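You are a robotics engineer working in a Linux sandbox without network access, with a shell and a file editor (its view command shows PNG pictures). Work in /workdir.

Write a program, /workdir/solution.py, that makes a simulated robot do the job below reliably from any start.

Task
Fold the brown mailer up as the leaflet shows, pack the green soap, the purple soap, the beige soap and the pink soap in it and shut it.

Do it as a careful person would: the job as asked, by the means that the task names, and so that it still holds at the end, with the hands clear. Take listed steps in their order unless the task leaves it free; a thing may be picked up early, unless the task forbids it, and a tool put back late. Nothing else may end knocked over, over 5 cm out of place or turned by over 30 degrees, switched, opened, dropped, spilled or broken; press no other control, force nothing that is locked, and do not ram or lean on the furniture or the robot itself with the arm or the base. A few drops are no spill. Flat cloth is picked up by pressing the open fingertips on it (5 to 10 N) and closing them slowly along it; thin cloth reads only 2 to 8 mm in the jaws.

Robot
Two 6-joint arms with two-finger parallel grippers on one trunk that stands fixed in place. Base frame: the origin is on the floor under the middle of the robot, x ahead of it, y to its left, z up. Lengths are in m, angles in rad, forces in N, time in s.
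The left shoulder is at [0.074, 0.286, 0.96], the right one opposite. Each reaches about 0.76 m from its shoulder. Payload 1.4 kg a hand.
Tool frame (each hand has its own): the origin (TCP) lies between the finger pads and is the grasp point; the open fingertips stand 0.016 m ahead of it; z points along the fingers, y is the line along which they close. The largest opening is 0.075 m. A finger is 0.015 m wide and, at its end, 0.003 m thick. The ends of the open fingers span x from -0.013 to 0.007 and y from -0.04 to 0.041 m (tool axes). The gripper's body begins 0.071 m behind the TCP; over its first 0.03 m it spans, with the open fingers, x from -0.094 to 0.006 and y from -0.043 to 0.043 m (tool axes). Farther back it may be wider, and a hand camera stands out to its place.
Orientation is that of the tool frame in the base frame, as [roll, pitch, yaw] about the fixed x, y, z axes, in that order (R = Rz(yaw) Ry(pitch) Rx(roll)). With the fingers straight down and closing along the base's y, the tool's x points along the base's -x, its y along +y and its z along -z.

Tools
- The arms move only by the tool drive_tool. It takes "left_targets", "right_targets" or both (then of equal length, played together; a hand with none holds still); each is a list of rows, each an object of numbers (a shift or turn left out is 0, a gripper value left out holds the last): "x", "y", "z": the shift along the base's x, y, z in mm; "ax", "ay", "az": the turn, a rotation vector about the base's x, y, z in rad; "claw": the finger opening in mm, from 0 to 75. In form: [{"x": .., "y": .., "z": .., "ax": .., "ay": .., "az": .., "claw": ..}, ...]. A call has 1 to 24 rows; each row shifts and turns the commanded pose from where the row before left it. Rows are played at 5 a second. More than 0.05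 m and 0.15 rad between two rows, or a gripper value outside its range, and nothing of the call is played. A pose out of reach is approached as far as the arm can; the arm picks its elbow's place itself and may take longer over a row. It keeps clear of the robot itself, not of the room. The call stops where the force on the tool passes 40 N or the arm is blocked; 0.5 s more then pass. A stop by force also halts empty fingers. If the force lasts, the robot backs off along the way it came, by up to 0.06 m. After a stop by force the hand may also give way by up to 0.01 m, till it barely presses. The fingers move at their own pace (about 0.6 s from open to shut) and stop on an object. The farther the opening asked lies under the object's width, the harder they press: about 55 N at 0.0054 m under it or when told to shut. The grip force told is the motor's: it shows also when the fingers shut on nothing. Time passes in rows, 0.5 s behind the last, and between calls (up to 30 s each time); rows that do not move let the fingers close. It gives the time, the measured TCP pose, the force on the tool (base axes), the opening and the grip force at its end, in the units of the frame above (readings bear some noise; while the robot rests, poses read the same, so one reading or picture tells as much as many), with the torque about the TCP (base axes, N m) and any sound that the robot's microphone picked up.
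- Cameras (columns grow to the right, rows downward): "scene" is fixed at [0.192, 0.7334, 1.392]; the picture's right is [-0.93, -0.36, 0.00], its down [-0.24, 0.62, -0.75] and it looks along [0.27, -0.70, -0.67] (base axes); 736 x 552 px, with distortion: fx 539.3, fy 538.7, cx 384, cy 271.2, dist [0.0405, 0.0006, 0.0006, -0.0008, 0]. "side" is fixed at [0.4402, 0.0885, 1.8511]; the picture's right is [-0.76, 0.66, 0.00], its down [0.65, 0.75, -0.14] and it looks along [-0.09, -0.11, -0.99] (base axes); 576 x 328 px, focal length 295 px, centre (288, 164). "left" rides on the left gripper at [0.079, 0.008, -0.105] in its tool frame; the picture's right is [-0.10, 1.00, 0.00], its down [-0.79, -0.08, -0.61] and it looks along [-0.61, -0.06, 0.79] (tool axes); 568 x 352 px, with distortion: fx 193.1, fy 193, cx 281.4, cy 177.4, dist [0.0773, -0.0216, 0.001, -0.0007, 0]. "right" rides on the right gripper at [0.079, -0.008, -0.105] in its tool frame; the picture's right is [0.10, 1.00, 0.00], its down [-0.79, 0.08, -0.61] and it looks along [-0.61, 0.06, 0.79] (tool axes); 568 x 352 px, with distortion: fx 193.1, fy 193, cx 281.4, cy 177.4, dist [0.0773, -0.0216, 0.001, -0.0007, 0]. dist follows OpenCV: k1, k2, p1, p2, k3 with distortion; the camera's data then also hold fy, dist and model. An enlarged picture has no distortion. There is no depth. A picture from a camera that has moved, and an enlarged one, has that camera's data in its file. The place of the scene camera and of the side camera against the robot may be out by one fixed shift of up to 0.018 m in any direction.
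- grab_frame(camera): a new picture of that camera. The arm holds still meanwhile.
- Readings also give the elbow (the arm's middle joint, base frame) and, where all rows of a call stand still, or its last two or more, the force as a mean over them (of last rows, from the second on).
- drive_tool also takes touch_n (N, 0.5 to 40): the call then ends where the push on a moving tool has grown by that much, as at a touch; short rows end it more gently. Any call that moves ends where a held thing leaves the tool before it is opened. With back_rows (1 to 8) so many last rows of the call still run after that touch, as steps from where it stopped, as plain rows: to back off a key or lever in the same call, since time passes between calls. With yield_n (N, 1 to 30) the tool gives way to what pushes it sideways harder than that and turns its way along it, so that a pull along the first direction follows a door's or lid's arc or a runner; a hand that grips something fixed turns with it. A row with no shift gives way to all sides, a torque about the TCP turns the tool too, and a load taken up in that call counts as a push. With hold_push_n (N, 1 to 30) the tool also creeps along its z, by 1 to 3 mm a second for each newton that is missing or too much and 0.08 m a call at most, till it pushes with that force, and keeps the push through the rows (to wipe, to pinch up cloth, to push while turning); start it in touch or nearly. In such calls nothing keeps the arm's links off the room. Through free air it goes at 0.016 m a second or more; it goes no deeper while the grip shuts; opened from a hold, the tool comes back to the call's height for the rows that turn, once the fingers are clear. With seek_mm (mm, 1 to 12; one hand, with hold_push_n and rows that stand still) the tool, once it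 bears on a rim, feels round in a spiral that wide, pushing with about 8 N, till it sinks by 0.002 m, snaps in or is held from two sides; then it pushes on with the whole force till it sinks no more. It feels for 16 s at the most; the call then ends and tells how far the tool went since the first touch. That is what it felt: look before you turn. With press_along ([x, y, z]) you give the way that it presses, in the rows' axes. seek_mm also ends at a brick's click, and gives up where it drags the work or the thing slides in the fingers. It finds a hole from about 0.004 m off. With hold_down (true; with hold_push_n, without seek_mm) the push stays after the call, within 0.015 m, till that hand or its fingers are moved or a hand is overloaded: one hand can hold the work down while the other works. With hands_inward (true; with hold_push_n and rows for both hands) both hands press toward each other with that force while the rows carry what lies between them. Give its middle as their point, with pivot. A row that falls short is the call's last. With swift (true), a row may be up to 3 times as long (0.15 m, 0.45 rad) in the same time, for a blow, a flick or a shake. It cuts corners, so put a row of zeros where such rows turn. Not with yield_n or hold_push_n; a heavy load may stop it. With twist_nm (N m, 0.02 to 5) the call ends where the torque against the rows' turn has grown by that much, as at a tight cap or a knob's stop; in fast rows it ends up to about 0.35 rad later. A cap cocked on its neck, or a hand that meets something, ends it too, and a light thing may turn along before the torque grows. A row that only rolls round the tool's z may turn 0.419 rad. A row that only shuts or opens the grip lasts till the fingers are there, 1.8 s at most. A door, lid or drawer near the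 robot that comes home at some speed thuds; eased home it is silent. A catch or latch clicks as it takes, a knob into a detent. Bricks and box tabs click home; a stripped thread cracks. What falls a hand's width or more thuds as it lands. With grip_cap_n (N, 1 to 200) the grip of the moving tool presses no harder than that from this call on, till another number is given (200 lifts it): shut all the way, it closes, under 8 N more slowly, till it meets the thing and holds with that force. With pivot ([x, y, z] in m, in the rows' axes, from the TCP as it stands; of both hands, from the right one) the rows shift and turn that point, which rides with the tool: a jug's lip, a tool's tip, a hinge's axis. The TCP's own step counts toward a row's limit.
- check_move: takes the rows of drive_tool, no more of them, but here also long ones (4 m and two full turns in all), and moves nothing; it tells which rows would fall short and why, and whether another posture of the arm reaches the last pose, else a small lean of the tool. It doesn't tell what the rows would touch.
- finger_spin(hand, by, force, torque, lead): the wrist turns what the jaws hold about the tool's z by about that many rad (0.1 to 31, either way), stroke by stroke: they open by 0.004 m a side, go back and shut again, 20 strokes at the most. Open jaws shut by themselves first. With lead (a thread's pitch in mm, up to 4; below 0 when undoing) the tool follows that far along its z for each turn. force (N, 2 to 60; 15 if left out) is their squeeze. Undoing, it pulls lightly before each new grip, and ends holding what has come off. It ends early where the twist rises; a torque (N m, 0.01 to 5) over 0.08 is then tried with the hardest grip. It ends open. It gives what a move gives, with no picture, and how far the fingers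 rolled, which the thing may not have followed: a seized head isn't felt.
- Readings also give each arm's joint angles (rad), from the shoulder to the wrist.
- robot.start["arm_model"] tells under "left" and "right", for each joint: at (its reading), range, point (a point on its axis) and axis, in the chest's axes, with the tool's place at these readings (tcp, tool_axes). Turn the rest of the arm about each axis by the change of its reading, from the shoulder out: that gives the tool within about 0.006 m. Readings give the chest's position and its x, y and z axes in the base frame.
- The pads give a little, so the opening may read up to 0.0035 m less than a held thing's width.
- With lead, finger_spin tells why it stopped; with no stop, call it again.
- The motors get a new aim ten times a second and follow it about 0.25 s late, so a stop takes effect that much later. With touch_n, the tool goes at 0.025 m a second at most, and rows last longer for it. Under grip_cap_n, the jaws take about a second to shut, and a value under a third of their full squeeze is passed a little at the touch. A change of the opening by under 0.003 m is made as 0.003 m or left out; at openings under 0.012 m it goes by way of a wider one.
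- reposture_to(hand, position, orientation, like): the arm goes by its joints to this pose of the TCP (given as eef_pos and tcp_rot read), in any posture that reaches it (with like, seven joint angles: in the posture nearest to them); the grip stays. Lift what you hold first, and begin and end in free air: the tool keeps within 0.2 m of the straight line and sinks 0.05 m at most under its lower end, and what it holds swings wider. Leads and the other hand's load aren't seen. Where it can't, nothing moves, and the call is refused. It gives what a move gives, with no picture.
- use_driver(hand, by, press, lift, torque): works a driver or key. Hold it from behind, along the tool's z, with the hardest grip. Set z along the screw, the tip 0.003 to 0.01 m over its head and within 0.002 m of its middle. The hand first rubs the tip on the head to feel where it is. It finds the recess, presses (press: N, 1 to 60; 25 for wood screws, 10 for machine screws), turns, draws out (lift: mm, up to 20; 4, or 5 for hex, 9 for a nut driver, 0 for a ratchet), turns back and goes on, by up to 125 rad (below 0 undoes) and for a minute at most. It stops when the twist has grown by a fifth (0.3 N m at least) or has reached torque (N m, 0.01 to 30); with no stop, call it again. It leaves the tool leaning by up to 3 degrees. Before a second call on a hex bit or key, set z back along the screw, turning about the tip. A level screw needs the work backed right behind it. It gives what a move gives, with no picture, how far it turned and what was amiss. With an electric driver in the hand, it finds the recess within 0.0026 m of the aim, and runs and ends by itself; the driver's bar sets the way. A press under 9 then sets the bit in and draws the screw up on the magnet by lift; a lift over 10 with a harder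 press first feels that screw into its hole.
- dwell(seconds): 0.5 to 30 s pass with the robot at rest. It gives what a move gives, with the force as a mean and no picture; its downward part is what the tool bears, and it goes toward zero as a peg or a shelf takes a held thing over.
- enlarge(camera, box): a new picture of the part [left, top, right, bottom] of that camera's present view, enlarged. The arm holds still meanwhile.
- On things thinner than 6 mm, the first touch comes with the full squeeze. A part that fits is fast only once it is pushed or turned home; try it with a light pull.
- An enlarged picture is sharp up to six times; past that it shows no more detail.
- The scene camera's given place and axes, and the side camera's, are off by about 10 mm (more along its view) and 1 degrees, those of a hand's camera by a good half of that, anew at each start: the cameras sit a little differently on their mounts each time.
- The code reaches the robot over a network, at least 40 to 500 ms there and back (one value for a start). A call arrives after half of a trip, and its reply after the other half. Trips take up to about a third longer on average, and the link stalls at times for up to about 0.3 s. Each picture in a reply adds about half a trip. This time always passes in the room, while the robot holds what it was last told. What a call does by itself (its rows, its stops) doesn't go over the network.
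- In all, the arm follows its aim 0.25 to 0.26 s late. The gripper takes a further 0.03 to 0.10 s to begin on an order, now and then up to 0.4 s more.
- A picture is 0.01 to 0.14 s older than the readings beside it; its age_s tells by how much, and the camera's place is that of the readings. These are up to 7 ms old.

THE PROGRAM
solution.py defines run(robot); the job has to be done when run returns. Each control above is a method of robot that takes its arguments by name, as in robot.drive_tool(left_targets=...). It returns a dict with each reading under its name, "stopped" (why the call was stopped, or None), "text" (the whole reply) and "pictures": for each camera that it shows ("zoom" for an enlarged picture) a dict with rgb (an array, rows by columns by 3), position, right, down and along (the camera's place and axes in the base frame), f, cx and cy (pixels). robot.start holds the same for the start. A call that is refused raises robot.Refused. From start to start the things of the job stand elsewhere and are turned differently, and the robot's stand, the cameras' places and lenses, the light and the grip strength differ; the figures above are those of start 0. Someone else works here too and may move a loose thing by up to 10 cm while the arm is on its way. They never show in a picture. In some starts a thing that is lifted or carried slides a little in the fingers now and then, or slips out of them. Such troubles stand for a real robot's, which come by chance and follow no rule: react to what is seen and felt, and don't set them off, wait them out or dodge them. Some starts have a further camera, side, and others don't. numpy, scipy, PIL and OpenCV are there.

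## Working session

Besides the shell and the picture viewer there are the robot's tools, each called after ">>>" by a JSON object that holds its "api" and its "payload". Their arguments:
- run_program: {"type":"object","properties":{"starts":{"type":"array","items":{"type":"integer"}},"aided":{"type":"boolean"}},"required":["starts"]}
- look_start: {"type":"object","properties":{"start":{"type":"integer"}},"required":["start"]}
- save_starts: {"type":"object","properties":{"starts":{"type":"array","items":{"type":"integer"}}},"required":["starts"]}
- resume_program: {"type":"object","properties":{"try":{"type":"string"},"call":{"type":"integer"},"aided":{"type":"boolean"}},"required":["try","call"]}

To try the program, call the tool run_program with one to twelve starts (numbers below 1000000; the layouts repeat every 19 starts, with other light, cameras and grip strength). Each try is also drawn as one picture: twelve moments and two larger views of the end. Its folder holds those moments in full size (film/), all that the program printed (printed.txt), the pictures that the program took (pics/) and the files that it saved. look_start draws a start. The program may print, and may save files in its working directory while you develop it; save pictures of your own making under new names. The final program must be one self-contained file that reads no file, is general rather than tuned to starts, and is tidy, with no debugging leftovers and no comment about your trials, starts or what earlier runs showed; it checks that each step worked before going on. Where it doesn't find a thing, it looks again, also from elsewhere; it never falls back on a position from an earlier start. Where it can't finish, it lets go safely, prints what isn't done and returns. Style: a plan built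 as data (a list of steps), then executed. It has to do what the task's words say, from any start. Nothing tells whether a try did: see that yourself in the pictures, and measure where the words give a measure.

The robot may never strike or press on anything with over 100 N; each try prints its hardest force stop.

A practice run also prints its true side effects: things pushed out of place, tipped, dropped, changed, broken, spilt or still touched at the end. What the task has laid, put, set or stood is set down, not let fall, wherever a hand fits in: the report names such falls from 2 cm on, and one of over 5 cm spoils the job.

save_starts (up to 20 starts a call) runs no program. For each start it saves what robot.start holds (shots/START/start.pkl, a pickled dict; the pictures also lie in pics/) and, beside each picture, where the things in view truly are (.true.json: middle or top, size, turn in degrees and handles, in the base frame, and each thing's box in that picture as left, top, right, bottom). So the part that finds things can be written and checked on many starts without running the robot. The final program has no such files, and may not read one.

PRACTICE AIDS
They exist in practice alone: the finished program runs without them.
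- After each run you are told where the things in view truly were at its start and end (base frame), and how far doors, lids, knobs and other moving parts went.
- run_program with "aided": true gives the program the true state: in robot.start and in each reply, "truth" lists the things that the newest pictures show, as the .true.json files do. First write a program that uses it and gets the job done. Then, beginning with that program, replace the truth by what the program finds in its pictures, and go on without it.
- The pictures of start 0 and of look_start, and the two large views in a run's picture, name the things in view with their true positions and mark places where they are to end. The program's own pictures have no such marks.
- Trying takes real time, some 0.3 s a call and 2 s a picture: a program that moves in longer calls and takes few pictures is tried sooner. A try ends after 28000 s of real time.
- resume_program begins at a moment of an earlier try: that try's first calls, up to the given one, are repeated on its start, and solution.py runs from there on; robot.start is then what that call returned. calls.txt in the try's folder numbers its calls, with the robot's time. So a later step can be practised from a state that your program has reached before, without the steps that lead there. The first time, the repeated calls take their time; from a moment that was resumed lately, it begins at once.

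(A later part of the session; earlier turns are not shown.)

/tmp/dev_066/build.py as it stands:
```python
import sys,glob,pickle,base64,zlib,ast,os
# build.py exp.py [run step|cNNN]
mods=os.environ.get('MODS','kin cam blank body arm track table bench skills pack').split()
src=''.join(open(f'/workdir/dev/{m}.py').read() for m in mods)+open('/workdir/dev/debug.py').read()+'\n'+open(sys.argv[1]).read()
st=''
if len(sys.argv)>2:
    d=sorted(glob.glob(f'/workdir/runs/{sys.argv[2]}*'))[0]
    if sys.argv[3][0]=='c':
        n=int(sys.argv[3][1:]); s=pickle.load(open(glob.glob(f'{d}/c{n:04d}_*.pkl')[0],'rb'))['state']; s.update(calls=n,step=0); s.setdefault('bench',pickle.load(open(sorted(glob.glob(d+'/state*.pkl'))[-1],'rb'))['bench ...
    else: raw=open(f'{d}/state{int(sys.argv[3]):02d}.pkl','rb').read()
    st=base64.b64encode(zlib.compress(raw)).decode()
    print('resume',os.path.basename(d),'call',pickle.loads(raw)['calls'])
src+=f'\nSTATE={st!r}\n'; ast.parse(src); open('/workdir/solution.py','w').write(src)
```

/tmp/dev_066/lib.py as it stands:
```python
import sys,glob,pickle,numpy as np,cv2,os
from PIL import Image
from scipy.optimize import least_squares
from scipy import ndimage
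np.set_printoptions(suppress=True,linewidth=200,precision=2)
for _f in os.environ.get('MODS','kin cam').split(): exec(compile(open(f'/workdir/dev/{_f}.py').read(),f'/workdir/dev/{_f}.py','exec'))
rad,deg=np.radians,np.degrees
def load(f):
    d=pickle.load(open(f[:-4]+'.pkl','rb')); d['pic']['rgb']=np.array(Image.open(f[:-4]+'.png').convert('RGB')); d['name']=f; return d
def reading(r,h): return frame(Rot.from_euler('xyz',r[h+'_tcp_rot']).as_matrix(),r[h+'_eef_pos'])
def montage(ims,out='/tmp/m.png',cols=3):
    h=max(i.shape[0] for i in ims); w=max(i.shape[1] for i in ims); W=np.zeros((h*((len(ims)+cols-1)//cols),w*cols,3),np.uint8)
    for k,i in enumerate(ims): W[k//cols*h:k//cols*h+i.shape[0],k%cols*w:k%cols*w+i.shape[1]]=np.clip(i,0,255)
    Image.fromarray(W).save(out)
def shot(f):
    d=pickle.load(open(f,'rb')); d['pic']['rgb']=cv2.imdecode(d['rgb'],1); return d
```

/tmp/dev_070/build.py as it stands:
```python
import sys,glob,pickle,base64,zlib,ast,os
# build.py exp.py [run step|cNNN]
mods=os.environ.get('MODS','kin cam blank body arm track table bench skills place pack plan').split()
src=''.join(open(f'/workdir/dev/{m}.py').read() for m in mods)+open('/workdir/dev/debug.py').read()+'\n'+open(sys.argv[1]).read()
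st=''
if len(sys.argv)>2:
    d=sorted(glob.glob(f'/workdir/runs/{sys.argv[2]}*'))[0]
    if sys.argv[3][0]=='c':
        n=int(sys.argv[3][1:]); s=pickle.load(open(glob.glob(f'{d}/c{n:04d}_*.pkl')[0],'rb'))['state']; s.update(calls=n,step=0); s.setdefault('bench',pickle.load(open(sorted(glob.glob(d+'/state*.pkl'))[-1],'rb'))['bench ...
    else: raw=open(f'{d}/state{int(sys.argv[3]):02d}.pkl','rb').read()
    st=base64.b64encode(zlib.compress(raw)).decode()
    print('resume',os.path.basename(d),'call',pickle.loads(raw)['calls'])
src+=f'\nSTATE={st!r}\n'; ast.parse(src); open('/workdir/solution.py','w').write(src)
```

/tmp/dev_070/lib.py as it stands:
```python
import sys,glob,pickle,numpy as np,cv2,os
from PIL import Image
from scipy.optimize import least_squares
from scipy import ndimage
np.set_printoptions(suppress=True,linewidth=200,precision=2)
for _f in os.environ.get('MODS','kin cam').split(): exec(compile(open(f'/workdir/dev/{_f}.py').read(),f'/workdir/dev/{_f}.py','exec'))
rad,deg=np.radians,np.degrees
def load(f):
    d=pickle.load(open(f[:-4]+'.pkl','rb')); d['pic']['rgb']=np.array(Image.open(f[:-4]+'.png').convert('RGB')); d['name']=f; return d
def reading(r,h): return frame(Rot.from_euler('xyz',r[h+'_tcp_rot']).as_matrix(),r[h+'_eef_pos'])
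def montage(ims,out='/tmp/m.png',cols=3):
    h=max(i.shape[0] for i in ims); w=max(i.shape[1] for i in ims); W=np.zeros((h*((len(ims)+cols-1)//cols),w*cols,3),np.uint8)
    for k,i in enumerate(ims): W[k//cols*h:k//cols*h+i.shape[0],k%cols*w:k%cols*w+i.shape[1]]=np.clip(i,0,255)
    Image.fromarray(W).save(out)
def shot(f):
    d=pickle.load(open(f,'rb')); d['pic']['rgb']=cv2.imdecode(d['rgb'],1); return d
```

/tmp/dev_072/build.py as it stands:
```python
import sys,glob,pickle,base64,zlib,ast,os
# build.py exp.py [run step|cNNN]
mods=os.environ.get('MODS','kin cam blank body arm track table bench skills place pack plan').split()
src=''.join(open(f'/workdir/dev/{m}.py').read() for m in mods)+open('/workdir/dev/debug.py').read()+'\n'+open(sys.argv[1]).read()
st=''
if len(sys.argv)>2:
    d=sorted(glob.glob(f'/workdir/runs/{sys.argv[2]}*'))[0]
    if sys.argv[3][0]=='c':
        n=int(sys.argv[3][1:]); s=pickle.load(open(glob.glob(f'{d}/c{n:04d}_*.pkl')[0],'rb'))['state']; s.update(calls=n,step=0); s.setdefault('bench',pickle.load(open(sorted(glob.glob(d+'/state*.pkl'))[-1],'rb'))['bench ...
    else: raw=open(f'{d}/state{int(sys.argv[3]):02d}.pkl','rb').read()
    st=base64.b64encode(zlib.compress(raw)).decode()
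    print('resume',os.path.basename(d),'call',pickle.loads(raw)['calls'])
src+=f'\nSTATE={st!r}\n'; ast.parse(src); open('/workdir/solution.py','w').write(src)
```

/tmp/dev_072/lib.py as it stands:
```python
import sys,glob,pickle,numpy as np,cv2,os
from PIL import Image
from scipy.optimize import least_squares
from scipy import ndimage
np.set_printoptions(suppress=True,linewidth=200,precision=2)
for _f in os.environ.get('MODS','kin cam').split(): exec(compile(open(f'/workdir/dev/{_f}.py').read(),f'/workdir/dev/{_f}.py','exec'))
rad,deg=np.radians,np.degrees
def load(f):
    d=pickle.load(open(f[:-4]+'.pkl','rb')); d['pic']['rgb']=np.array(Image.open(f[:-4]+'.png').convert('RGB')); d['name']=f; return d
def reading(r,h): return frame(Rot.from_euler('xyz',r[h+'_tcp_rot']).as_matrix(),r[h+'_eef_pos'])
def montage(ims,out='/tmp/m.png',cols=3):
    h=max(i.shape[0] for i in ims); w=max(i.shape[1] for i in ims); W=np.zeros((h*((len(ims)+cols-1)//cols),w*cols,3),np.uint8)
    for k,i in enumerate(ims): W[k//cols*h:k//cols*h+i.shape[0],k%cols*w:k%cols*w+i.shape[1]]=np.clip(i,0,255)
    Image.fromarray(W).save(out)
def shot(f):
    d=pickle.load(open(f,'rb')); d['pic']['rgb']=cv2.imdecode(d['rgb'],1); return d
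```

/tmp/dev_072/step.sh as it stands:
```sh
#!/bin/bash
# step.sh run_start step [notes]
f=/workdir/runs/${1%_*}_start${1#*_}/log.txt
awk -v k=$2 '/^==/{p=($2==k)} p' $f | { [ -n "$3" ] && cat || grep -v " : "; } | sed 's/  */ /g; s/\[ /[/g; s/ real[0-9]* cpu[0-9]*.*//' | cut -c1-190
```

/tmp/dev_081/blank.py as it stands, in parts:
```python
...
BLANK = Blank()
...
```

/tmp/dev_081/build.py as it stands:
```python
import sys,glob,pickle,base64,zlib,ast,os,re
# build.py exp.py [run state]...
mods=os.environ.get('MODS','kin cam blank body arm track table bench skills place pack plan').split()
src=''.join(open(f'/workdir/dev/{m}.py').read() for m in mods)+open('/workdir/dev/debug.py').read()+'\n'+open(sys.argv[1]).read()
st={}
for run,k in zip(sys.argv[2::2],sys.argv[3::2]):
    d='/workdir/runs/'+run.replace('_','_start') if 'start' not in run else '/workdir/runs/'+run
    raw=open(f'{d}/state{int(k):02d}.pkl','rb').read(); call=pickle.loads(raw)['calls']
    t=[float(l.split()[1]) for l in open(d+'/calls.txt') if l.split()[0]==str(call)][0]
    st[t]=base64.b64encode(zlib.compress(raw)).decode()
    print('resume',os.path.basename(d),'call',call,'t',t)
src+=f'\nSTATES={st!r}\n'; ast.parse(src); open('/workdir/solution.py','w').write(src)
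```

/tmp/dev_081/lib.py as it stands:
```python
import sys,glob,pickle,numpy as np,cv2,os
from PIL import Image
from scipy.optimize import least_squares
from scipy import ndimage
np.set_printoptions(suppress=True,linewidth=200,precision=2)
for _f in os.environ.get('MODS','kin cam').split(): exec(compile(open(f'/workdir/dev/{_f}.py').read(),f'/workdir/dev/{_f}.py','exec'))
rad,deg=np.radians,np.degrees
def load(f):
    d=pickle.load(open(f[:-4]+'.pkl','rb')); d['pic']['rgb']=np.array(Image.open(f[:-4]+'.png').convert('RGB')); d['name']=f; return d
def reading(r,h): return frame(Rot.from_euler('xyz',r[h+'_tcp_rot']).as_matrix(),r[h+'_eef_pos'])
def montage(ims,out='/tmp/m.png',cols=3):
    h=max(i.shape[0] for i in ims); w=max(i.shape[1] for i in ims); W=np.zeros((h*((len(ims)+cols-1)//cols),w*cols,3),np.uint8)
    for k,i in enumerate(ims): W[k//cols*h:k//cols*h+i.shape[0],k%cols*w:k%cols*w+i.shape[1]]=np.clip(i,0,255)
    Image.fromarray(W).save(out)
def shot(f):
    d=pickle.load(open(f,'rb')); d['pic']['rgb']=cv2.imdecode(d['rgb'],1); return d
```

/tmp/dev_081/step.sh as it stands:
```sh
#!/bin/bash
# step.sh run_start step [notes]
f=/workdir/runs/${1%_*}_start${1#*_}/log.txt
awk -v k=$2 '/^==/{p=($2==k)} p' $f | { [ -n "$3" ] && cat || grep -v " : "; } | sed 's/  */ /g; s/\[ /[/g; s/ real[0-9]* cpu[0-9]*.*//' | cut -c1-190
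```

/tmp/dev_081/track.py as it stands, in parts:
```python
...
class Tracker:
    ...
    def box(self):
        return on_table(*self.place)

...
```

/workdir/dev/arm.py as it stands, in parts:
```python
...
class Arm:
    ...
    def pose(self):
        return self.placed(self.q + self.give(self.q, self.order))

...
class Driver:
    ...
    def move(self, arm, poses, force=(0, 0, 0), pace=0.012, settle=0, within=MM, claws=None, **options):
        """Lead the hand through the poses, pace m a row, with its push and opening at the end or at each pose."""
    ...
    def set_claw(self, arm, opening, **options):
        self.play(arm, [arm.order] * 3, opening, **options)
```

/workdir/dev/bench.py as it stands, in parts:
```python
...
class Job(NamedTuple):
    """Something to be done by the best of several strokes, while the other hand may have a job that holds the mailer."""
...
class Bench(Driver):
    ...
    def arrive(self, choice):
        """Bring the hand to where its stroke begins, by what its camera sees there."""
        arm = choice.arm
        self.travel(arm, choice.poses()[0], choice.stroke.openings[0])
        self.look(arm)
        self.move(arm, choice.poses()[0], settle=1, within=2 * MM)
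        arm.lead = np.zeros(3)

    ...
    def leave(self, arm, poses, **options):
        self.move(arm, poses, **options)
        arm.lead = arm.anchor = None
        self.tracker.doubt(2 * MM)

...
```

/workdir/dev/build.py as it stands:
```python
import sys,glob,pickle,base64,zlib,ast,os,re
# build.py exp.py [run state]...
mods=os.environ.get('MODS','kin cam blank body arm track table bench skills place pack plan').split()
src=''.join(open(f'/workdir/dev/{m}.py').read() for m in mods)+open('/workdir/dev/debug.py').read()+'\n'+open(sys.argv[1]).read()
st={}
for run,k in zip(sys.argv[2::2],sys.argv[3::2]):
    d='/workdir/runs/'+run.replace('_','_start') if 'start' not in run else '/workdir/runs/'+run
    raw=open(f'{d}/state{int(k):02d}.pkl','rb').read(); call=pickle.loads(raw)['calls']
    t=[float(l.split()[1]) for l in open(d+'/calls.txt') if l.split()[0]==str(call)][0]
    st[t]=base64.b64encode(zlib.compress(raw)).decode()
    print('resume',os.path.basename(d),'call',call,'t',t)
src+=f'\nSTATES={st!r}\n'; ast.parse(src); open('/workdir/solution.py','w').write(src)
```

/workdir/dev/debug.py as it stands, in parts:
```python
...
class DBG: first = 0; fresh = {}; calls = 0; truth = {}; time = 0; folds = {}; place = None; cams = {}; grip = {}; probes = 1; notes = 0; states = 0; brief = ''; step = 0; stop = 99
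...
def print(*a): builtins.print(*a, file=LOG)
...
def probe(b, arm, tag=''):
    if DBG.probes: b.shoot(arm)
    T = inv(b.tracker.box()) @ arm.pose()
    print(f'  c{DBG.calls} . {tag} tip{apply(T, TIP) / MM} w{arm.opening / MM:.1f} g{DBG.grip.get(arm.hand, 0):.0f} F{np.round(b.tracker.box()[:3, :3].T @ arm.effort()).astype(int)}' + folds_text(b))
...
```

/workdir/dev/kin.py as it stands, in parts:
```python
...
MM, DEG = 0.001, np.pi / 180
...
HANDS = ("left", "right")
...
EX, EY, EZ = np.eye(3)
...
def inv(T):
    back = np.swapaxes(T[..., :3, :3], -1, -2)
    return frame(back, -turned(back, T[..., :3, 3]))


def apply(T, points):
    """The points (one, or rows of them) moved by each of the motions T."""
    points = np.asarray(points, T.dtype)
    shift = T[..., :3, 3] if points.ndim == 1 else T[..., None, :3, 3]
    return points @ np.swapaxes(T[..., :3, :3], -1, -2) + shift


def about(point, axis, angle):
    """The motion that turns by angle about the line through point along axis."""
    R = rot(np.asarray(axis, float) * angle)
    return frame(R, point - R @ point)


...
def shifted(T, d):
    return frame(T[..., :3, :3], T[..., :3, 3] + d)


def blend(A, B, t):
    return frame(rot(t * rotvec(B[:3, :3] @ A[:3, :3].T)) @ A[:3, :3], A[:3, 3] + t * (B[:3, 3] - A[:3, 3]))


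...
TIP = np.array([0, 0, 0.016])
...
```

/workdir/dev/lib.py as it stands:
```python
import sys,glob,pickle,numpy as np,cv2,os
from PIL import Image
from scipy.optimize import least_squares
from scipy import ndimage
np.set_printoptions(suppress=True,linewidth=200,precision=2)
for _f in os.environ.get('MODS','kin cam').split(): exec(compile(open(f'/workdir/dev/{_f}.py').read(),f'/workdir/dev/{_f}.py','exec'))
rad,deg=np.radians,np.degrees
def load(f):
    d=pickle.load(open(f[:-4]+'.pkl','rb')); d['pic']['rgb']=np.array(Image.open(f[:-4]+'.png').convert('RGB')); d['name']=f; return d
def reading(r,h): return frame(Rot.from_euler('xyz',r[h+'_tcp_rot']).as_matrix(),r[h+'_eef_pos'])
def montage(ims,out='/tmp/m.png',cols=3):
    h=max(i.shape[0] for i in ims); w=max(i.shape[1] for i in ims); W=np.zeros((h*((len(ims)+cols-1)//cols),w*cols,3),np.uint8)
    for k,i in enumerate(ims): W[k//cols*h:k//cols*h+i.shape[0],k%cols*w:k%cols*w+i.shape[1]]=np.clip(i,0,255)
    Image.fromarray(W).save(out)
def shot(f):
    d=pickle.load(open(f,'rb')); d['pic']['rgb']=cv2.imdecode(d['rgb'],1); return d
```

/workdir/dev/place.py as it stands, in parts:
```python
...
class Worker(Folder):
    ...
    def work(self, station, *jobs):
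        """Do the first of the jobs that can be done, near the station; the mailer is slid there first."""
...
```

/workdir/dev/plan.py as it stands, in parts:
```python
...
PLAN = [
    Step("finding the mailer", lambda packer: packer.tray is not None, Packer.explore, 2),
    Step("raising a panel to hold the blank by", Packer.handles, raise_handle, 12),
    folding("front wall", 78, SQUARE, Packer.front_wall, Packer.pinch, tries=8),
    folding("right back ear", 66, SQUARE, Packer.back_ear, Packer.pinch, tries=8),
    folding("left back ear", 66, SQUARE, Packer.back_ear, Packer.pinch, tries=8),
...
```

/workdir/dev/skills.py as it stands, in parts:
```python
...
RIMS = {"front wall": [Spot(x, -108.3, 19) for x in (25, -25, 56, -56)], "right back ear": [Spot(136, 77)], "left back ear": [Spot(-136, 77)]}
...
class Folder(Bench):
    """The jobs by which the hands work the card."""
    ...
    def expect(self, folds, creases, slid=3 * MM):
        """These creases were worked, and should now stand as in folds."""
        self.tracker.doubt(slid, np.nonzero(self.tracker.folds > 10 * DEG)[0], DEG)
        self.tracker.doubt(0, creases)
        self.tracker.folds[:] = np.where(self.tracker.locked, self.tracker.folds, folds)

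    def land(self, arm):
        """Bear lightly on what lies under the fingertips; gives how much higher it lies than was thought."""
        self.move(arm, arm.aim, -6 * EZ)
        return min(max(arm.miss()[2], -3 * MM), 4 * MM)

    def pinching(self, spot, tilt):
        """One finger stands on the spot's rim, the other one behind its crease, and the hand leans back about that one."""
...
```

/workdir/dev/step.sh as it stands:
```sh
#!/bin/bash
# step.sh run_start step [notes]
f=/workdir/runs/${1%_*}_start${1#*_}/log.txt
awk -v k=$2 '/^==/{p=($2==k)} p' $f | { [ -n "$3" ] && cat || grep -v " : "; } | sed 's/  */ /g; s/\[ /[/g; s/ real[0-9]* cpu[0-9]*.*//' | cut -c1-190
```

```bash
cd /workdir; dev/step.sh 082_23 1 | tail -22; for s in 19 20 21 22 24 27 28 29 31; do echo S$s; dev/step.sh 082_$s 1 | grep -v "^==" | grep -v look | head -9 | cut -c1-130; done
```

```text
 c159 survey 0.98 d0.2
== 1 s9 c159 t263
 c159 pinch at[318 187 -104] l s-3.4 z[2 0 -10] x[10 0 2] 
 c161 look l 0.94 d0.7
 c170 . up tip[-57.5 -63.5 18.2] w51.5 g0 F[0 -1 -21]
 c175 survey 0.98 d0.9
== 1 s10 c175 t292
 c175 pinch at[317 187 -104] l s-3.9 z[3 0 -9] x[9 0 3] 
 c177 look l 0.92 d0.3
 c186 . up tip[-56.8 -67. 16.3] w50.7 g0 F[1 -1 -21]
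 c191 survey 0.98 d1.2
== 1 s11 c191 t319
 c191 pinch at[316 187 -104] l s-4.5 z[3 0 -9] x[9 0 3] 
 c193 look l 0.92 d0.5
 c202 . up tip[-58.2 -65.1 17. ] w51.9 g0 F[1 -1 -21] fw=4(5) M(316,189,0,-104,0)
 c207 survey 0.98 d1.4
== 1 s12 c207 t346
 c207 pinch at[315 188 -104] l s-5.0 z[3 0 -9] x[9 0 3] 
 c209 look l 0.93 d0.2
 c219 . up tip[-57.9 -66.9 17.2] w52.6 g0 F[2 -2 -22]
 c224 survey 0.97 d1.2
== 1 s13 c224 end
S19
 c26 pinch at[348 202 -62] l s2.8 z[0 0 -10] x[-10 0 0] 
 c38 . up tip[53. -68.7 18.2] w51.5 g0 F[1 3 -16] fw=0(15)
 c45 survey 0.97 d5.0 fw=16
 c45 bend at[347 204 -63] r s1.1 z[-4 4 -8] x[8 -3 -5] | hold l s3.1 z[0 -3 -10] x[0 -10 3]
 c62 . set miss[0.1 1. 0.7] tip[55.5 -111.8 3.2] w0.0 g42 F[-1 2 -6]
 c76 survey 0.97 d17.6 fw=55 M(349,207,0,-61,0)
 c76 bend at[358 209 -60] r s3.2 z[-5 2 -8] x[8 1 -5] | hold l s2.2 z[4 -4 -9] x[6 -6 5]
 c92 . set miss[-3.5 -0.4 -2. ] tip[24.2 -97. 17.9] w0.0 g42 F[1 -1 1]
 c101 . bent holder[0. -0. -0.] tip[25. -35.6 21.2] w0.0 g42 F[1 4 -7] fw=88(141) rfe=0(-11) lfe=0(-11)
S20
 c26 pinch at[433 118 -19] l s2.9 z[0 0 -10] x[-10 0 0] 
 c37 . up tip[-54.3 -63.5 16.4] w50.2 g0 F[0 2 -16]
 c43 survey 0.99 d3.7
 c43 pinch at[432 117 -19] l s2.6 z[-1 0 -10] x[-10 0 1] 
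 c56 . up tip[-22.5 -70.2 17. ] w54.8 g5 F[0 3 -15] fw=3(48)
 c62 survey 0.99 d1.2 fw=21(21)
 c62 bend at[432 117 -19] r s3.5 z[0 6 -8] x[-10 0 0] | hold l s3.1 z[-1 -2 -10] x[-5 -8 3]
 c79 . set miss[-0.2 -1.6 -1.3] tip[-23.9 -102.7 5.6] w0.0 g39 F[0 3 -4]
 c91 . bent holder[0.5 1.4 -0. ] tip[-25.3 -27.8 20.1] w0.0 g39 F[0 6 -11] fw=88(144) rfe=0(-17) lfe=0(-17)
S21
 c26 pinch at[362 137 -114] l s2.2 z[1 0 -10] x[10 0 1] 
 c38 . up tip[-27.1 -68.4 21.3] w53.0 g0 F[0 0 -20] fw=0(15)
 c44 survey 0.99 d10.3 fw=14
 c44 pinch at[356 136 -115] l s1.8 z[-2 0 -10] x[10 0 -2] 
 c57 . up tip[-55.5 -68.6 20.7] w50.6 g1 F[-1 1 -18] fw=14(61)
 c63 survey 0.98 d0.9 fw=28
 c63 bend at[357 136 -115] l s2.8 z[3 3 -9] x[9 3 4] | hold r s2.1 z[-2 -4 -9] x[-4 -8 5]
 c75 . set miss[-0.8 0.3 -0.4] tip[-57.3 -106.2 5.5] w0.0 g22 F[3 3 -7]
 c86 . bent holder[0.4 -0.1 -0. ] tip[-57.7 -32.4 19.7] w0.0 g21 F[5 10 -14] fw=88(143) rfe=0(-15) lfe=0(-15)
S22
 c30 pinch at[478 260 -113] l s1.1 z[-2 0 -10] x[-10 0 2] 
 c42 . up tip[28.5 -71. 20.2] w51.5 g8 F[0 2 -16] fw=0(38)
 c49 survey 0.94 d22.5 fw=13(14) M(467,262,0,-111,0)
 c49 pinch at[474 262 -112] l s0.7 z[-5 0 -9] x[9 0 -5] 
 c63 . up tip[-55.9 -65.8 21.5] w52.2 g8 F[0 2 -17] fw=13(55)
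 c70 survey 0.97 d0.5 fw=25(25)
 c70 bend at[476 262 -111] r s2.1 z[-7 3 -7] x[6 8 -3] | hold l s2.2 z[0 0 -10] x[0 -10 0]
 c89 . set miss[-0.6 -0.5 -0.9] tip[56.8 -109.5 3.9] w0.0 g36 F[-2 1 -1]
 c100 . bent holder[0.7 0.2 -0. ] tip[61.6 -28.7 20.6] w0.0 g36 F[-7 5 -11] fw=88(149) rfe=0(-28) lfe=0(-28)
S24
 c26 pinch at[435 181 -95] l s1.5 z[6 0 -8] x[-8 0 -6] 
 c38 . up tip[54.5 -63.8 17.7] w51.5 g0 F[0 2 -16]
 c45 survey 0.98 d9.4
 c45 pinch at[436 179 -95] l s1.5 z[2 0 -10] x[10 0 2] 
 c57 . up tip[53.8 -72.8 15.3] w56.5 g5 F[-1 2 -16] fw=1(42)
 c63 survey 0.98 d2.7 fw=18
 c63 bend at[434 181 -96] r s2.1 z[-5 5 -7] x[8 2 -5] | hold l s3.1 z[0 0 -10] x[0 -10 0]
 c80 . set miss[-1. -0.1 -0.1] tip[54.6 -104.9 3.5] w0.0 g38 F[-3 3 -5]
 c92 . bent holder[4.4 -0. -0. ] tip[62.1 -33.2 1.2] w0.0 g38 F[-8 12 -15] fw=88(74) M(452,177,0,-87,0)
S27
 c26 pinch at[496 137 -7] l s2.8 z[0 0 -10] x[-10 0 0] 
 c38 . up tip[-54.3 -63.6 16. ] w50.3 g0 F[1 0 -18] fw=0(3)
 c44 survey 0.98 d7.7 fw=3(3)
 c44 pinch at[498 133 -6] l s2.6 z[3 0 -10] x[-10 0 -3] 
 c57 . up tip[-57.1 -66.2 18.7] w50.8 g0 F[0 1 -18] fw=3(15)
 c63 survey 0.98 d5.1 fw=15(15) M(500,136,0,-7,0)
 c63 bend at[498 138 -7] r s3.5 z[0 7 -7] x[-10 0 0] | hold l s3.1 z[0 -3 -10] x[0 -10 3]
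 c81 . set miss[0.7 -1.4 -0.3] tip[-23.7 -102.6 2.2] w0.0 g42 F[-1 2 -3]
 c93 . bent holder[1.4 0.3 0. ] tip[-25. -33.5 17.7] w0.0 g44 F[0 8 -10] fw=88(143) rfe=0(-14) lfe=-0(-14)
S28
 c26 pinch at[470 257 -59] l s2.4 z[4 0 -9] x[-9 0 -4] 
 c38 . up tip[23. -64.4 16.9] w49.6 g0 F[0 2 -15] fw=0(17)
 c45 survey 0.99 d5.3 fw=17(17)
 c45 bend at[471 255 -59] r s3.7 z[-3 7 -7] x[9 4 0] | hold l s3.1 z[1 -2 -10] x[5 -8 3]
 c64 . set miss[-0.6 -1.9 -1.9] tip[27. -102.7 1.1] w0.0 g44 F[-2 9 -6]
 c78 survey 0.98 d0.6 fw=50(50)
 c78 bend at[471 255 -59] r s4.0 z[-6 6 -5] x[7 7 0] | hold l s3.1 z[0 0 -10] x[0 -10 0]
 c94 . set miss[0.6 0.5 0.6] tip[26.7 -83.3 19.5] w0.0 g39 F[-3 6 -3]
 c104 . bent holder[1.9 1.1 0. ] tip[31.8 -27.5 17.1] w0.0 g40 F[-6 14 -13] fw=88(151) rfe=0(-39) lfe=-0(-38) M(475,256,0,-58,0)
S29
 c26 pinch at[425 242 -56] l s2.7 z[2 0 -10] x[-10 0 -2] 
 c38 . up tip[-26.4 -64.6 16.9] w51.2 g0 F[1 2 -16]
 c45 survey 0.98 d5.1
 c45 pinch at[423 242 -56] l s2.4 z[2 0 -10] x[-10 0 -2] 
 c59 . up tip[55.3 -70. 17.8] w54.0 g5 F[0 3 -15] fw=2(48)
 c67 survey 0.98 d1.5 fw=21
 c67 bend at[423 241 -56] r s3.3 z[-5 5 -7] x[8 5 -3] | hold l s3.1 z[1 -2 -10] x[5 -8 3]
 c85 . set miss[-3.2 0.1 -1.7] tip[22. -103.9 5.4] w0.0 g40 F[-1 5 -4]
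 c97 . bent holder[0.5 1.7 -0. ] tip[22. -28.5 23.3] w0.0 g40 F[3 -3 0] fw=88(138) rfe=-0(-4) lfe=-0(-4) M(431,246,0,-53,0)
S31
 c26 pinch at[333 71 -109] l s1.5 z[2 0 -10] x[10 0 2] 
 c37 . up tip[-57.6 -64.9 18.2] w52.0 g0 F[0 0 -19] fw=0(4)
 c43 survey 0.98 d7.6 fw=5
 c43 pinch at[340 77 -111] l s1.2 z[2 0 -10] x[10 0 2] 
 c56 . up tip[-58.1 -70. 19.6] w53.7 g6 F[0 0 -19] fw=5(48)
 c62 survey 0.98 d0.3 fw=22
 c62 bend at[340 77 -112] l s1.1 z[5 2 -8] x[-7 -3 -6] | hold r s3.0 z[0 -3 -10] x[0 -10 3]
 c76 . set miss[-1.4 1.6 0.5] tip[-57.5 -116.1 1.9] w0.0 g0 F[7 5 -14]
 c93 survey 0.98 d26.5 M(364,60,0,-119,0)
```

```bash
cd /workdir; sed -n 44,60p runs/082_start23/calls.txt | cut -c1-200; ls runs/082_start23 | head -30 | tr '\n' ' '; sed -n 1,35p dev/debug.py; cat dev/pics.py
```

```text
44 68.4 s drive_tool
45 68.6 s grab_frame
46 69.9 s drive_tool
47 71.2 s drive_tool
48 72.2 s drive_tool
49 73.5 s drive_tool
50 74.8 s drive_tool
51 76.1 s drive_tool
52 82.2 s drive_tool
53 85.2 s drive_tool
54 85.4 s grab_frame
55 88.0 s drive_tool
56 89.2 s drive_tool
57 92.2 s drive_tool
58 92.4 s grab_frame
59 92.9 s grab_frame
60 96.5 s drive_tool
c0005_left.pkl c0007_left.pkl c0009_left.pkl c0012_right.pkl c0014_right.pkl c0016_right.pkl c0019_left.pkl c0020_right.pkl c0022_right.pkl c0025_left.pkl c0026_right.pkl c0028_left.pkl c0037_left.pkl c0042_left.pkl c0043_right.pkl c0045_left.pkl c0054_left.pkl c0058_left.pkl c0059_right.pkl c0061_left.pkl c0071_left.pkl c0075_left.pkl c0076_right.pkl c0078_left.pkl c0087_left.pkl c0091_left.pkl c0092_right.pkl c0094_left.pkl c0104_left.pkl c0108_left.pkl 

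# ================================================================ DEV ONLY
import pickle, base64, zlib, time, traceback, copy, builtins
from PIL import Image
np.set_printoptions(suppress=True, linewidth=200, precision=1)
class DBG: first = 0; fresh = {}; calls = 0; truth = {}; time = 0; folds = {}; place = None; cams = {}; grip = {}; probes = 1; notes = 0; states = 0; brief = ''; step = 0; stop = 99
LOG = open('log.txt', 'w', buffering=1)
def print(*a): builtins.print(*a, file=LOG)
def short(n): return ''.join(w[0] for w in n.split()) + {'wall top': 'T', 'wing': 'g', 'lid': 'id'}.get(n.split(' ', 1)[-1], '')
_call = Driver.call
def call(self, tool, **kw):
    r = _call(self, tool, **kw); DBG.calls += 1; DBG.time = r.get('time', DBG.time)
    for t in r.get('truth') or []:
        DBG.truth[t['name']] = t
    if tool != 'grab_frame': DBG.fresh = {}
    DBG.fresh.update({t['name'][13:].replace('lid wing', 'wing'): t['now'] for t in r.get('truth') or [] if 'now' in t})
    for k, v in r.items():
        if tool != 'check_move' and ((k == 'stopped' and v) or any(w in k for w in ('reach', 'sound', 'hear', 'short', 'micro'))): print(f'   !! c{DBG.calls} {k[:11]}: {str(v)[:110]}')
    DBG.reply = r; DBG.grip.update({h: r[h + '_grasp_force'] for h in HANDS if h + '_grasp_force' in r})
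    if r.get('stopped'): print('   ', [(h[0], apply(a.pose(), TIP) / MM, r[h + '_ft_force']) for h, a in self.arms.items()])
    for h, a in self.arms.items():
        if tool == 'drive_tool' and h + '_targets' in kw and norm(r[h + '_ft_force']) > 30: print(f'   ! c{DBG.calls} {h} ft', r[h + '_ft_force'], 'mine', a.effort())
    return r
Driver.call = call
def snapshot(b):
    t = b.tracker
    return copy.deepcopy(dict(arms={h: dict(a.__dict__, load=a.load and tuple(a.load)) for h, a in b.arms.items()}, tracker={k: v for k, v in t.__dict__.items() if k != 'arms'}))
def restore(b, s):
    for h, a in b.arms.items():
        a.bent = a.card_tint = a.load = a.lead = a.anchor = None; a.__dict__.update({k: v for k, v in copy.deepcopy(s['arms'][h]).items() if k != 'holds'})
        if a.load: a.load = Load(*a.load)
    b.tracker.locked = np.zeros(17, bool); b.tracker.rivals = []; b.tracker.__dict__.update(copy.deepcopy(s['tracker'])); b.tracker.adopt(b.tracker.state)
_shoot = Bench.shoot
def shoot(self, arm):
import sys,os; sys.path.insert(0,'/workdir/dev')
from lib import *
ims=[]
for c in map(int,sys.argv[2:]):
    d=pickle.load(open(glob.glob(f'/workdir/runs/{sys.argv[1]}/c{c:04d}_*.pkl')[0],'rb')); im=cv2.imdecode(d['rgb'],1); cv2.putText(im,str(c),(4,14),0,0.5,(255,255,0)); ims.append(im)
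montage(ims,cols=int(os.environ.get('C',3)))
```

```bash
cd /workdir; cat dev/lib.py | tail -8; python3 - <<'E'
import sys; sys.path.insert(0,'/workdir/dev')
from lib import *
ims=[]
for run,c in (('082_start23',54),('082_start23',87),('082_start23',170),('082_start31',37),('082_start31',56),('082_start20',37)):
    d=pickle.load(open(glob.glob(f'/workdir/runs/{run}/c{c:04d}_*.pkl')[0],'rb')); im=cv2.imdecode(d['rgb'],1)[110:330,130:440]; im=cv2.resize(im,None,fx=1.5,fy=1.5,interpolation=cv2.INTER_CUBIC); cv2.putText(im,run[9:]+' '+str(c),(4,14),0,0.5,(255,255,0)); ims.append(im)
montage(ims,cols=3)
E
```

```text
    d=pickle.load(open(f[:-4]+'.pkl','rb')); d['pic']['rgb']=np.array(Image.open(f[:-4]+'.png').convert('RGB')); d['name']=f; return d
def reading(r,h): return frame(Rot.from_euler('xyz',r[h+'_tcp_rot']).as_matrix(),r[h+'_eef_pos'])
def montage(ims,out='/tmp/m.png',cols=3):
    h=max(i.shape[0] for i in ims); w=max(i.shape[1] for i in ims); W=np.zeros((h*((len(ims)+cols-1)//cols),w*cols,3),np.uint8)
    for k,i in enumerate(ims): W[k//cols*h:k//cols*h+i.shape[0],k%cols*w:k%cols*w+i.shape[1]]=np.clip(i,0,255)
    Image.fromarray(W).save(out)
def shot(f):
    d=pickle.load(open(f,'rb')); d['pic']['rgb']=cv2.imdecode(d['rgb'],1); return d
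```

View /tmp/m.png

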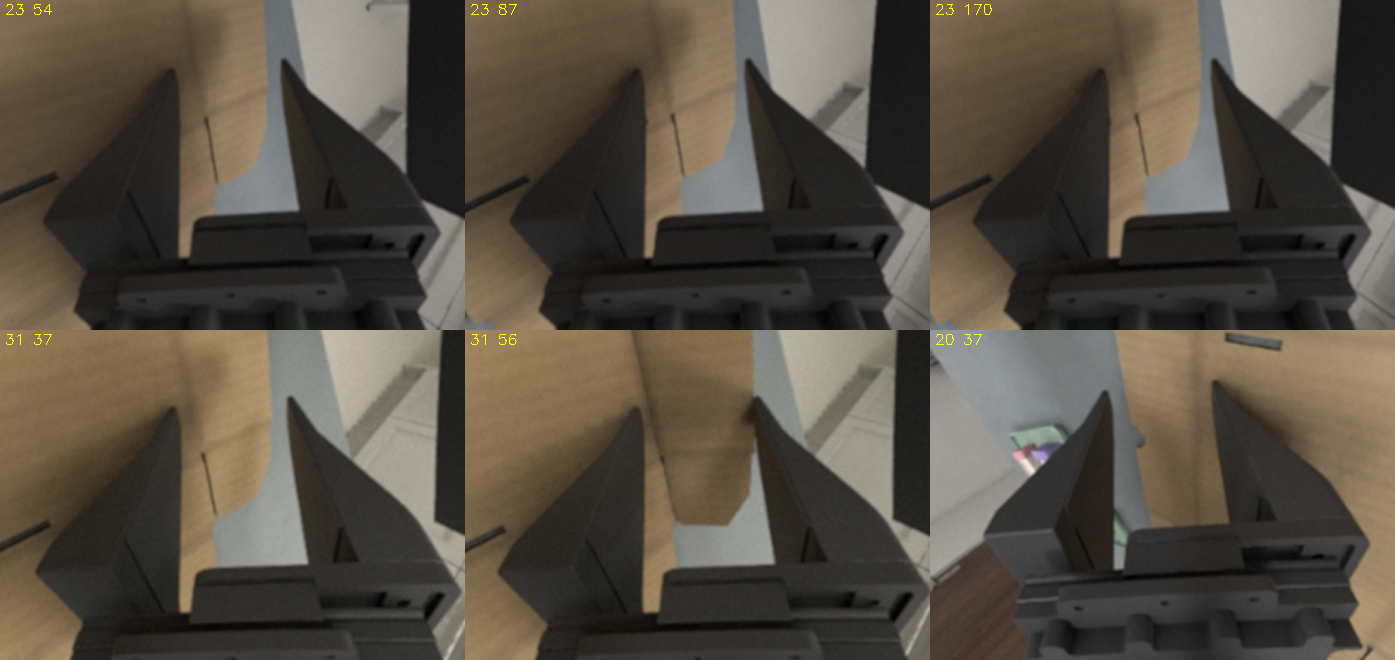

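```bash
cd /workdir; cat > /tmp/e.py <<'E'
DBG.stop=2; DBG.notes=1
VAR=[dict(),dict(t0=-5),dict(cap=10),dict(slow=1),dict(t0=-5,cap=10,slow=1),dict(t0=0)]
def pinch(self, name):
    def perform(work):
        v=VAR.pop(0); print('VAR',v)
        self.arrive(work)
        arm, poses, widths = work.arm, work.poses(), work.stroke.openings
        spot=RIMS[name][0]
        foot=apply(self.tracker.box(),np.array([apply(inv(self.tracker.box())@poses[1],TIP)[0],-0.0413,0.001]))
        ax=self.tracker.box()[:3,0]
        extra=about(foot,-ax,(v.get('t0',-2)+2)*DEG)
        poses[1:3]=extra@poses[1:3]
        self.move(arm, poses[1], pace=0.008)
        poses = shifted(poses, self.land(arm) * EZ)
        def pr(t):
            T=inv(self.tracker.box())@arm.pose(); self.probe(arm,t+f' tilt{np.degrees(np.arcsin(T[2,1])):.1f}')
        pr('landed')
        self.move(arm, poses[2], -9 * EZ, claws=widths[2] - 5 * MM, grip_cap_n=9)
        pr('closing')
        self.set_claw(arm, arm.claw)
        pr('closed')
        self.move(arm, poses[2], -20 * EZ)
        pr('pressed')
        self.set_claw(arm, widths[2] - 14 * MM, grip_cap_n=v.get('cap',6))
        pr('squeezed')
        self.move(arm, blend(poses[2],poses[3],0.5), -20 * EZ, pace=0.003 if v.get('slow') else 0.012)
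        pr('up1')
        self.move(arm, poses[3], -20 * EZ, pace=0.003 if v.get('slow') else 0.012)
        pr('up2')
        self.move(arm, poses[2], -7 * EZ, claws=widths[0])
        self.leave(arm, poses[0])
        self.expect(self.tracker.folds, [BLANK.index[name]], 5 * MM)
    self.tried={h:[] for h in HANDS}
    return Job([self.pinching(spot, tilt) for spot in RIMS[name] for tilt in (34, 40)], perform, [BLANK.index[name]])
Folder.pinch=pinch
Folder.front_wall=lambda s,n: None
PLAN[1]=PLAN[1]._replace(tries=6)
E
python3 dev/build.py /tmp/e.py 082_23 2
```

```text
resume 082_start23 call 43 t 64.9
```

>>> {"api": "resume_program", "payload": {"try": "082_start23", "call": 43, "aided": true}}

```text
start 23: the program ran to its end; ended at 228 s after 138 calls; force stops 0; side effects: none; picture: runs/083_start23/film.png
truly, at the start (base frame, m): brown mailer middle [0.323, 0.184, 0.741], turned -104.0 degrees; green soap middle [0.467, -0.165, 0.754], turned 115.0 degrees; brown mailer inside top [0.327, 0.183, 0.742], turned -104.0 degrees; purple soap middle [0.428, -0.097, 0.754], turned 118.0 degrees; beige soap middle [0.404, -0.201, 0.754], turned 121.0 degrees; pink soap middle [0.365, -0.133, 0.754], turned 124.0 degrees; brown mailer right outer wall middle [0.296, 0.074, 0.741], turned to -0.0 degrees (shut 90.0, open 0.0); brown mailer right front ear middle [0.218, 0.098, 0.741], turned to -0.0 degrees (shut 90.0, open 0.0); brown mailer right wall top middle [0.289, 0.046, 0.741], turned to 0.0 degrees (shut 90.0, open 0.0); brown mailer right inner wall middle [0.282, 0.018, 0.741], turned to 0.0 degrees (shut 90.0, open 0.0); brown mailer front wall middle [0.243, 0.204, 0.741], turned to 0.0 degrees (shut 90.0, open 0.0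); brown mailer right back ear middle [0.376, 0.059, 0.741], turned to 0.0 degrees (shut 90.0, open 0.0); brown mailer back wall middle [0.403, 0.164, 0.741], turned to -0.0 degrees (shut 90.0, open 0.0); brown mailer right lid wing middle [0.461, 0.051, 0.741], turned to 0.0 degrees (shut 90.0, open 0.0); brown mailer left front ear middle [0.27, 0.309, 0.741], turned to -0.0 degrees (shut 90.0, open 0.0); brown mailer left outer wall middle [0.35, 0.294, 0.741], turned to -0.0 degrees (shut 90.0, open 0.0)
truly, at the end (base frame, m): brown mailer middle [0.323, 0.183, 0.741], turned -104.0 degrees; green soap middle [0.467, -0.165, 0.754], turned 115.0 degrees; brown mailer inside top [0.327, 0.182, 0.743], turned -104.0 degrees; purple soap middle [0.428, -0.097, 0.754], turned 118.0 degrees; beige soap middle [0.404, -0.201, 0.754], turned 121.0 degrees; pink soap middle [0.365, -0.133, 0.754], turned 124.0 degrees; brown mailer left wall top middle [0.357, 0.322, 0.741], turned to -0.0 degrees (shut 90.0, open 0.0); brown mailer left outer wall middle [0.35, 0.294, 0.741], turned to 0.0 degrees (shut 90.0, open 0.0); brown mailer left inner wall middle [0.364, 0.349, 0.741], turned to -0.0 degrees (shut 90.0, open 0.0); brown mailer right back ear middle [0.375, 0.058, 0.741], turned to 0.0 degrees (shut 90.0, open 0.0); brown mailer left front ear middle [0.27, 0.309, 0.741], turned to 0.0 degrees (shut 90.0, open 0.0); brown mailer left back ear middle [0.428, 0.269, 0.741], turned to 0.0 degrees (shut 90.0, open 0.0); brown mailer right outer wall middle [0.295, 0.073, 0.741], turned to 0.1 degrees (shut 90.0, open 0.0); brown mailer right lid wing middle [0.46, 0.05, 0.741], turned to 0.0 degrees (shut 90.0, open 0.0); brown mailer back wall middle [0.403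, 0.163, 0.741], turned to -0.0 degrees (shut 90.0, open 0.0); brown mailer right wall top middle [0.288, 0.045, 0.741], turned to -0.0 degrees (shut 90.0, open 0.0)
truly, parts that move: brown mailer right outer wall turns from 90 (shut) to 0 (open) degrees: -0 at the start, -0 to 0.1 on the way, 0.1 at the end; brown mailer right front ear turns from 90 (shut) to 0 (open) degrees: -0 at the start, -0 to -0 on the way, 0 at the end; brown mailer right wall top turns from 90 (shut) to 0 (open) degrees: 0 at the start, 0 to 0 on the way, -0 at the end; brown mailer right inner wall turns from 90 (shut) to 0 (open) degrees: 0 at the start, 0 to 0 on the way, 0 at the end; brown mailer front wall turns from 90 (shut) to 0 (open) degrees: 0 at the start, 0 to 12.2 on the way, 0 at the end; brown mailer right back ear turns from 90 (shut) to 0 (open) degrees: 0 at the start, 0 to 0 on the way, 0 at the end; brown mailer back wall turns from 90 (shut) to 0 (open) degrees: -0 at the start, -0 to -0 on the way, -0 at the end; brown mailer right lid wing turns from 90 (shut) to 0 (open) degrees: 0 at the start, 0 to 0 on the way, 0 at the end
FAIL t228 real315  1<<<<<<
```

```bash
cd /workdir; d=$(ls -d runs/* | tail -1); echo $d; grep -v "^==\|look\|survey" $d/log.txt | sed 's/  */ /g; s/\[ /[/g' | cut -c1-130
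```

```text
runs/083_start23
 c43 <locals> at[322 184 -103] l s1.5 z[3 0 -10] x[10 0 3] 
VAR {}
 c49 . landed tilt-2.2 tip[-56.8 -77.1 0.8] w73.3 g0 F[-2 0 -6]
 c51 . closing tilt-1.4 tip[-57.5 -77.7 0.4] w63.6 g6 F[5 1 -19]
 c53 . closed tilt-1.2 tip[-57.5 -77.8 0.4] w63.6 g6 F[5 1 -19]
 c55 . pressed tilt-1.3 tip[-57.1 -77.3 0.8] w63.2 g6 F[3 3 -25]
 c57 . squeezed tilt-1.3 tip[-57.2 -77.2 0.8] w63.2 g7 F[3 3 -24]
 c59 . up1 tilt3.6 tip[-58. -77.1 2.8] w63.2 g5 F[4 0 -29] fw=-1(6)
 c61 . up2 tilt8.2 tip[-59.5 -71.8 4.6] w51.5 g0 F[1 0 -22] fw=-1(0)
 c66 <locals> at[321 185 -103] l s1.5 z[3 0 -10] x[10 0 3] 
VAR {'t0': -5}
 c72 . landed tilt-3.6 tip[-54.2 -83.5 1.9] w74.1 g0 F[8 4 -24]
 c74 . closing tilt-2.1 tip[-54.3 -86.8 1. ] w61.6 g0 F[2 1 -12]
 c76 . closed tilt-2.1 tip[-54.3 -86.8 1. ] w62.0 g0 F[2 1 -12]
 c78 . pressed tilt-1.9 tip[-54.7 -86.4 0.2] w62.0 g0 F[4 3 -26]
 c80 . squeezed tilt-2.0 tip[-54.8 -86.8 0.3] w59.7 g4 F[5 3 -27]
 c82 . up1 tilt2.7 tip[-55.5 -83.3 2.2] w52.6 g0 F[2 0 -25]
 c84 . up2 tilt9.6 tip[-55.4 -82.7 5.5] w52.3 g0 F[0 0 -21]
 c89 <locals> at[321 184 -104] l s1.5 z[3 0 -10] x[10 0 3] 
VAR {'cap': 10}
 c95 . landed tilt-1.9 tip[-57.3 -79.6 0.8] w74.5 g0 F[-1 -1 -6]
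 c97 . closing tilt-1.4 tip[-56.7 -77.2 0.6] w63.6 g8 F[6 2 -17]
 c99 . closed tilt-1.4 tip[-56.7 -77.2 0.6] w63.6 g7 F[6 2 -17]
 c101 . pressed tilt-1.4 tip[-56.8 -76.9 0.2] w63.6 g8 F[6 3 -29]
 c103 . squeezed tilt-1.4 tip[-56.7 -76.7 0.1] w63.6 g8 F[5 3 -29]
 c105 . up1 tilt3.4 tip[-57. -76.4 2.9] w63.6 g7 F[4 0 -28] fw=-0(6)
 c107 . up2 tilt8.8 tip[-57.4 -76.9 5.5] w61.2 g12 F[3 -1 -25] fw=-0(12)
 c112 <locals> at[321 184 -103] l s1.5 z[3 0 -10] x[10 0 3] 
VAR {'slow': 1}
 c118 . landed tilt-2.0 tip[-57.7 -78.6 0.8] w74.5 g0 F[2 2 -8]
 c120 . closing tilt-1.2 tip[-56.6 -77.6 0.8] w63.6 g6 F[6 2 -16]
 c122 . closed tilt-1.2 tip[-56.5 -77.5 0.9] w63.6 g6 F[5 2 -16]
 c124 . pressed tilt-1.7 tip[-57. -77.5 0.2] w63.6 g6 F[4 3 -25]
 c126 . squeezed tilt-1.7 tip[-57. -77.5 0.1] w63.6 g5 F[4 2 -25]
 c128 . up1 tilt3.3 tip[-57.1 -77.2 2.4] w63.6 g5 F[3 0 -27] fw=-1(6)
 c130 . up2 tilt8.3 tip[-57.6 -76.9 5.4] w63.2 g4 F[3 -1 -27] fw=-1(12)
 c135 <locals> at[321 184 -103] l s1.5 z[3 0 -10] x[10 0 3] 
VAR {'t0': -5, 'cap': 10, 'slow': 1}
 c141 . landed tilt-4.1 tip[-58.1 -78.9 1.8] w74.1 g0 F[8 4 -24]
 c143 . closing tilt-2.1 tip[-57.1 -84.8 0.5] w61.6 g1 F[2 1 -13]
 c145 . closed tilt-2.1 tip[-57.1 -84.8 0.5] w61.6 g0 F[2 1 -12]
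 c147 . pressed tilt-2.1 tip[-57. -84.9 0.3] w61.6 g0 F[3 3 -22]
 c149 . squeezed tilt-2.3 tip[-57.2 -84.9 0.2] w52.6 g5 F[2 3 -21] M(319,185,0,-104,0)
 c151 . up1 tilt3.8 tip[-57.3 -84.3 2.4] w52.3 g4 F[3 0 -24] fw=-1(6)
 c153 . up2 tilt10.2 tip[-57.4 -84.2 5.5] w52.3 g4 F[1 -1 -21] fw=-1(12)
 c158 <locals> at[322 182 -103] l s1.5 z[3 0 -10] x[10 0 3] 
VAR {'t0': 0}
 c164 . landed tilt0.3 tip[-56.1 -79.6 1.6] w73.3 g0 F[-1 1 -8]
 c166 . closing tilt0.0 tip[-56.4 -76.1 1.4] w62.0 g2 F[5 2 -20]
 c168 . closed tilt0.1 tip[-56.3 -76. 1.4] w62.0 g1 F[4 2 -20]
 c170 . pressed tilt0.2 tip[-56.9 -75.8 0.9] w62.0 g0 F[4 2 -31]
 c172 . squeezed tilt0.1 tip[-57.6 -73.5 0.9] w52.6 g2 F[3 2 -29]
 c174 . up1 tilt3.3 tip[-57.8 -73. 2.2] w51.9 g0 F[4 -1 -28]
 c176 . up2 tilt7.6 tip[-57.9 -72.7 4.2] w51.9 g0 F[3 -1 -26]
```

```bash
cd /workdir; cat > /tmp/e.py <<'E'
DBG.stop=2; DBG.notes=1
VAR=[dict(cap=8,bias=3,pace=.004),dict(cap=4,bias=3,pace=.004),dict(cap=8,bias=3,pace=.012),dict(cap=6,bias=0,pace=.004),dict(cap=6,bias=5,pace=.004),dict(cap=8,bias=3,pace=.004,full=1)]
def pinch(self, name):
    def perform(work):
        v=VAR.pop(0); print('VAR',v)
        self.arrive(work)
        arm, poses, widths = work.arm, work.poses(), work.stroke.openings
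        back=self.tracker.box()[:3,1]
        self.move(arm, poses[1], pace=0.008)
        poses = shifted(poses, self.land(arm) * EZ)
        def pr(t):
            T=inv(self.tracker.box())@arm.pose(); self.probe(arm,t+f' tilt{np.degrees(np.arcsin(T[2,1])):.1f}')
        self.move(arm, poses[2], -9 * EZ, claws=widths[2] - 5 * MM, grip_cap_n=9)
        self.set_claw(arm, arm.claw)
        push=-20*EZ+v['bias']*back
        self.move(arm, poses[2], push)
        self.set_claw(arm, widths[2] - 14 * MM, grip_cap_n=v['cap'])
        pr('squeezed')
        self.move(arm, poses[2:4], push, pace=v['pace'])
        pr('up2')
        if v.get('full'):
            for k in (4,5,6):
                self.move(arm, poses[k], push, pace=v['pace']); pr('up')
        self.move(arm, poses[2], -7 * EZ, claws=widths[0])
        self.leave(arm, poses[0])
        self.expect(self.tracker.folds, [BLANK.index[name]], 5 * MM)
    self.tried={h:[] for h in HANDS}
    return Job([self.pinching(spot, tilt) for spot in RIMS[name] for tilt in (34, 40)], perform, [BLANK.index[name]])
Folder.pinch=pinch
Folder.front_wall=lambda s,n: None
PLAN[1]=PLAN[1]._replace(tries=6)
E
python3 dev/build.py /tmp/e.py 082_23 2
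```

```text
resume 082_start23 call 43 t 64.9
```

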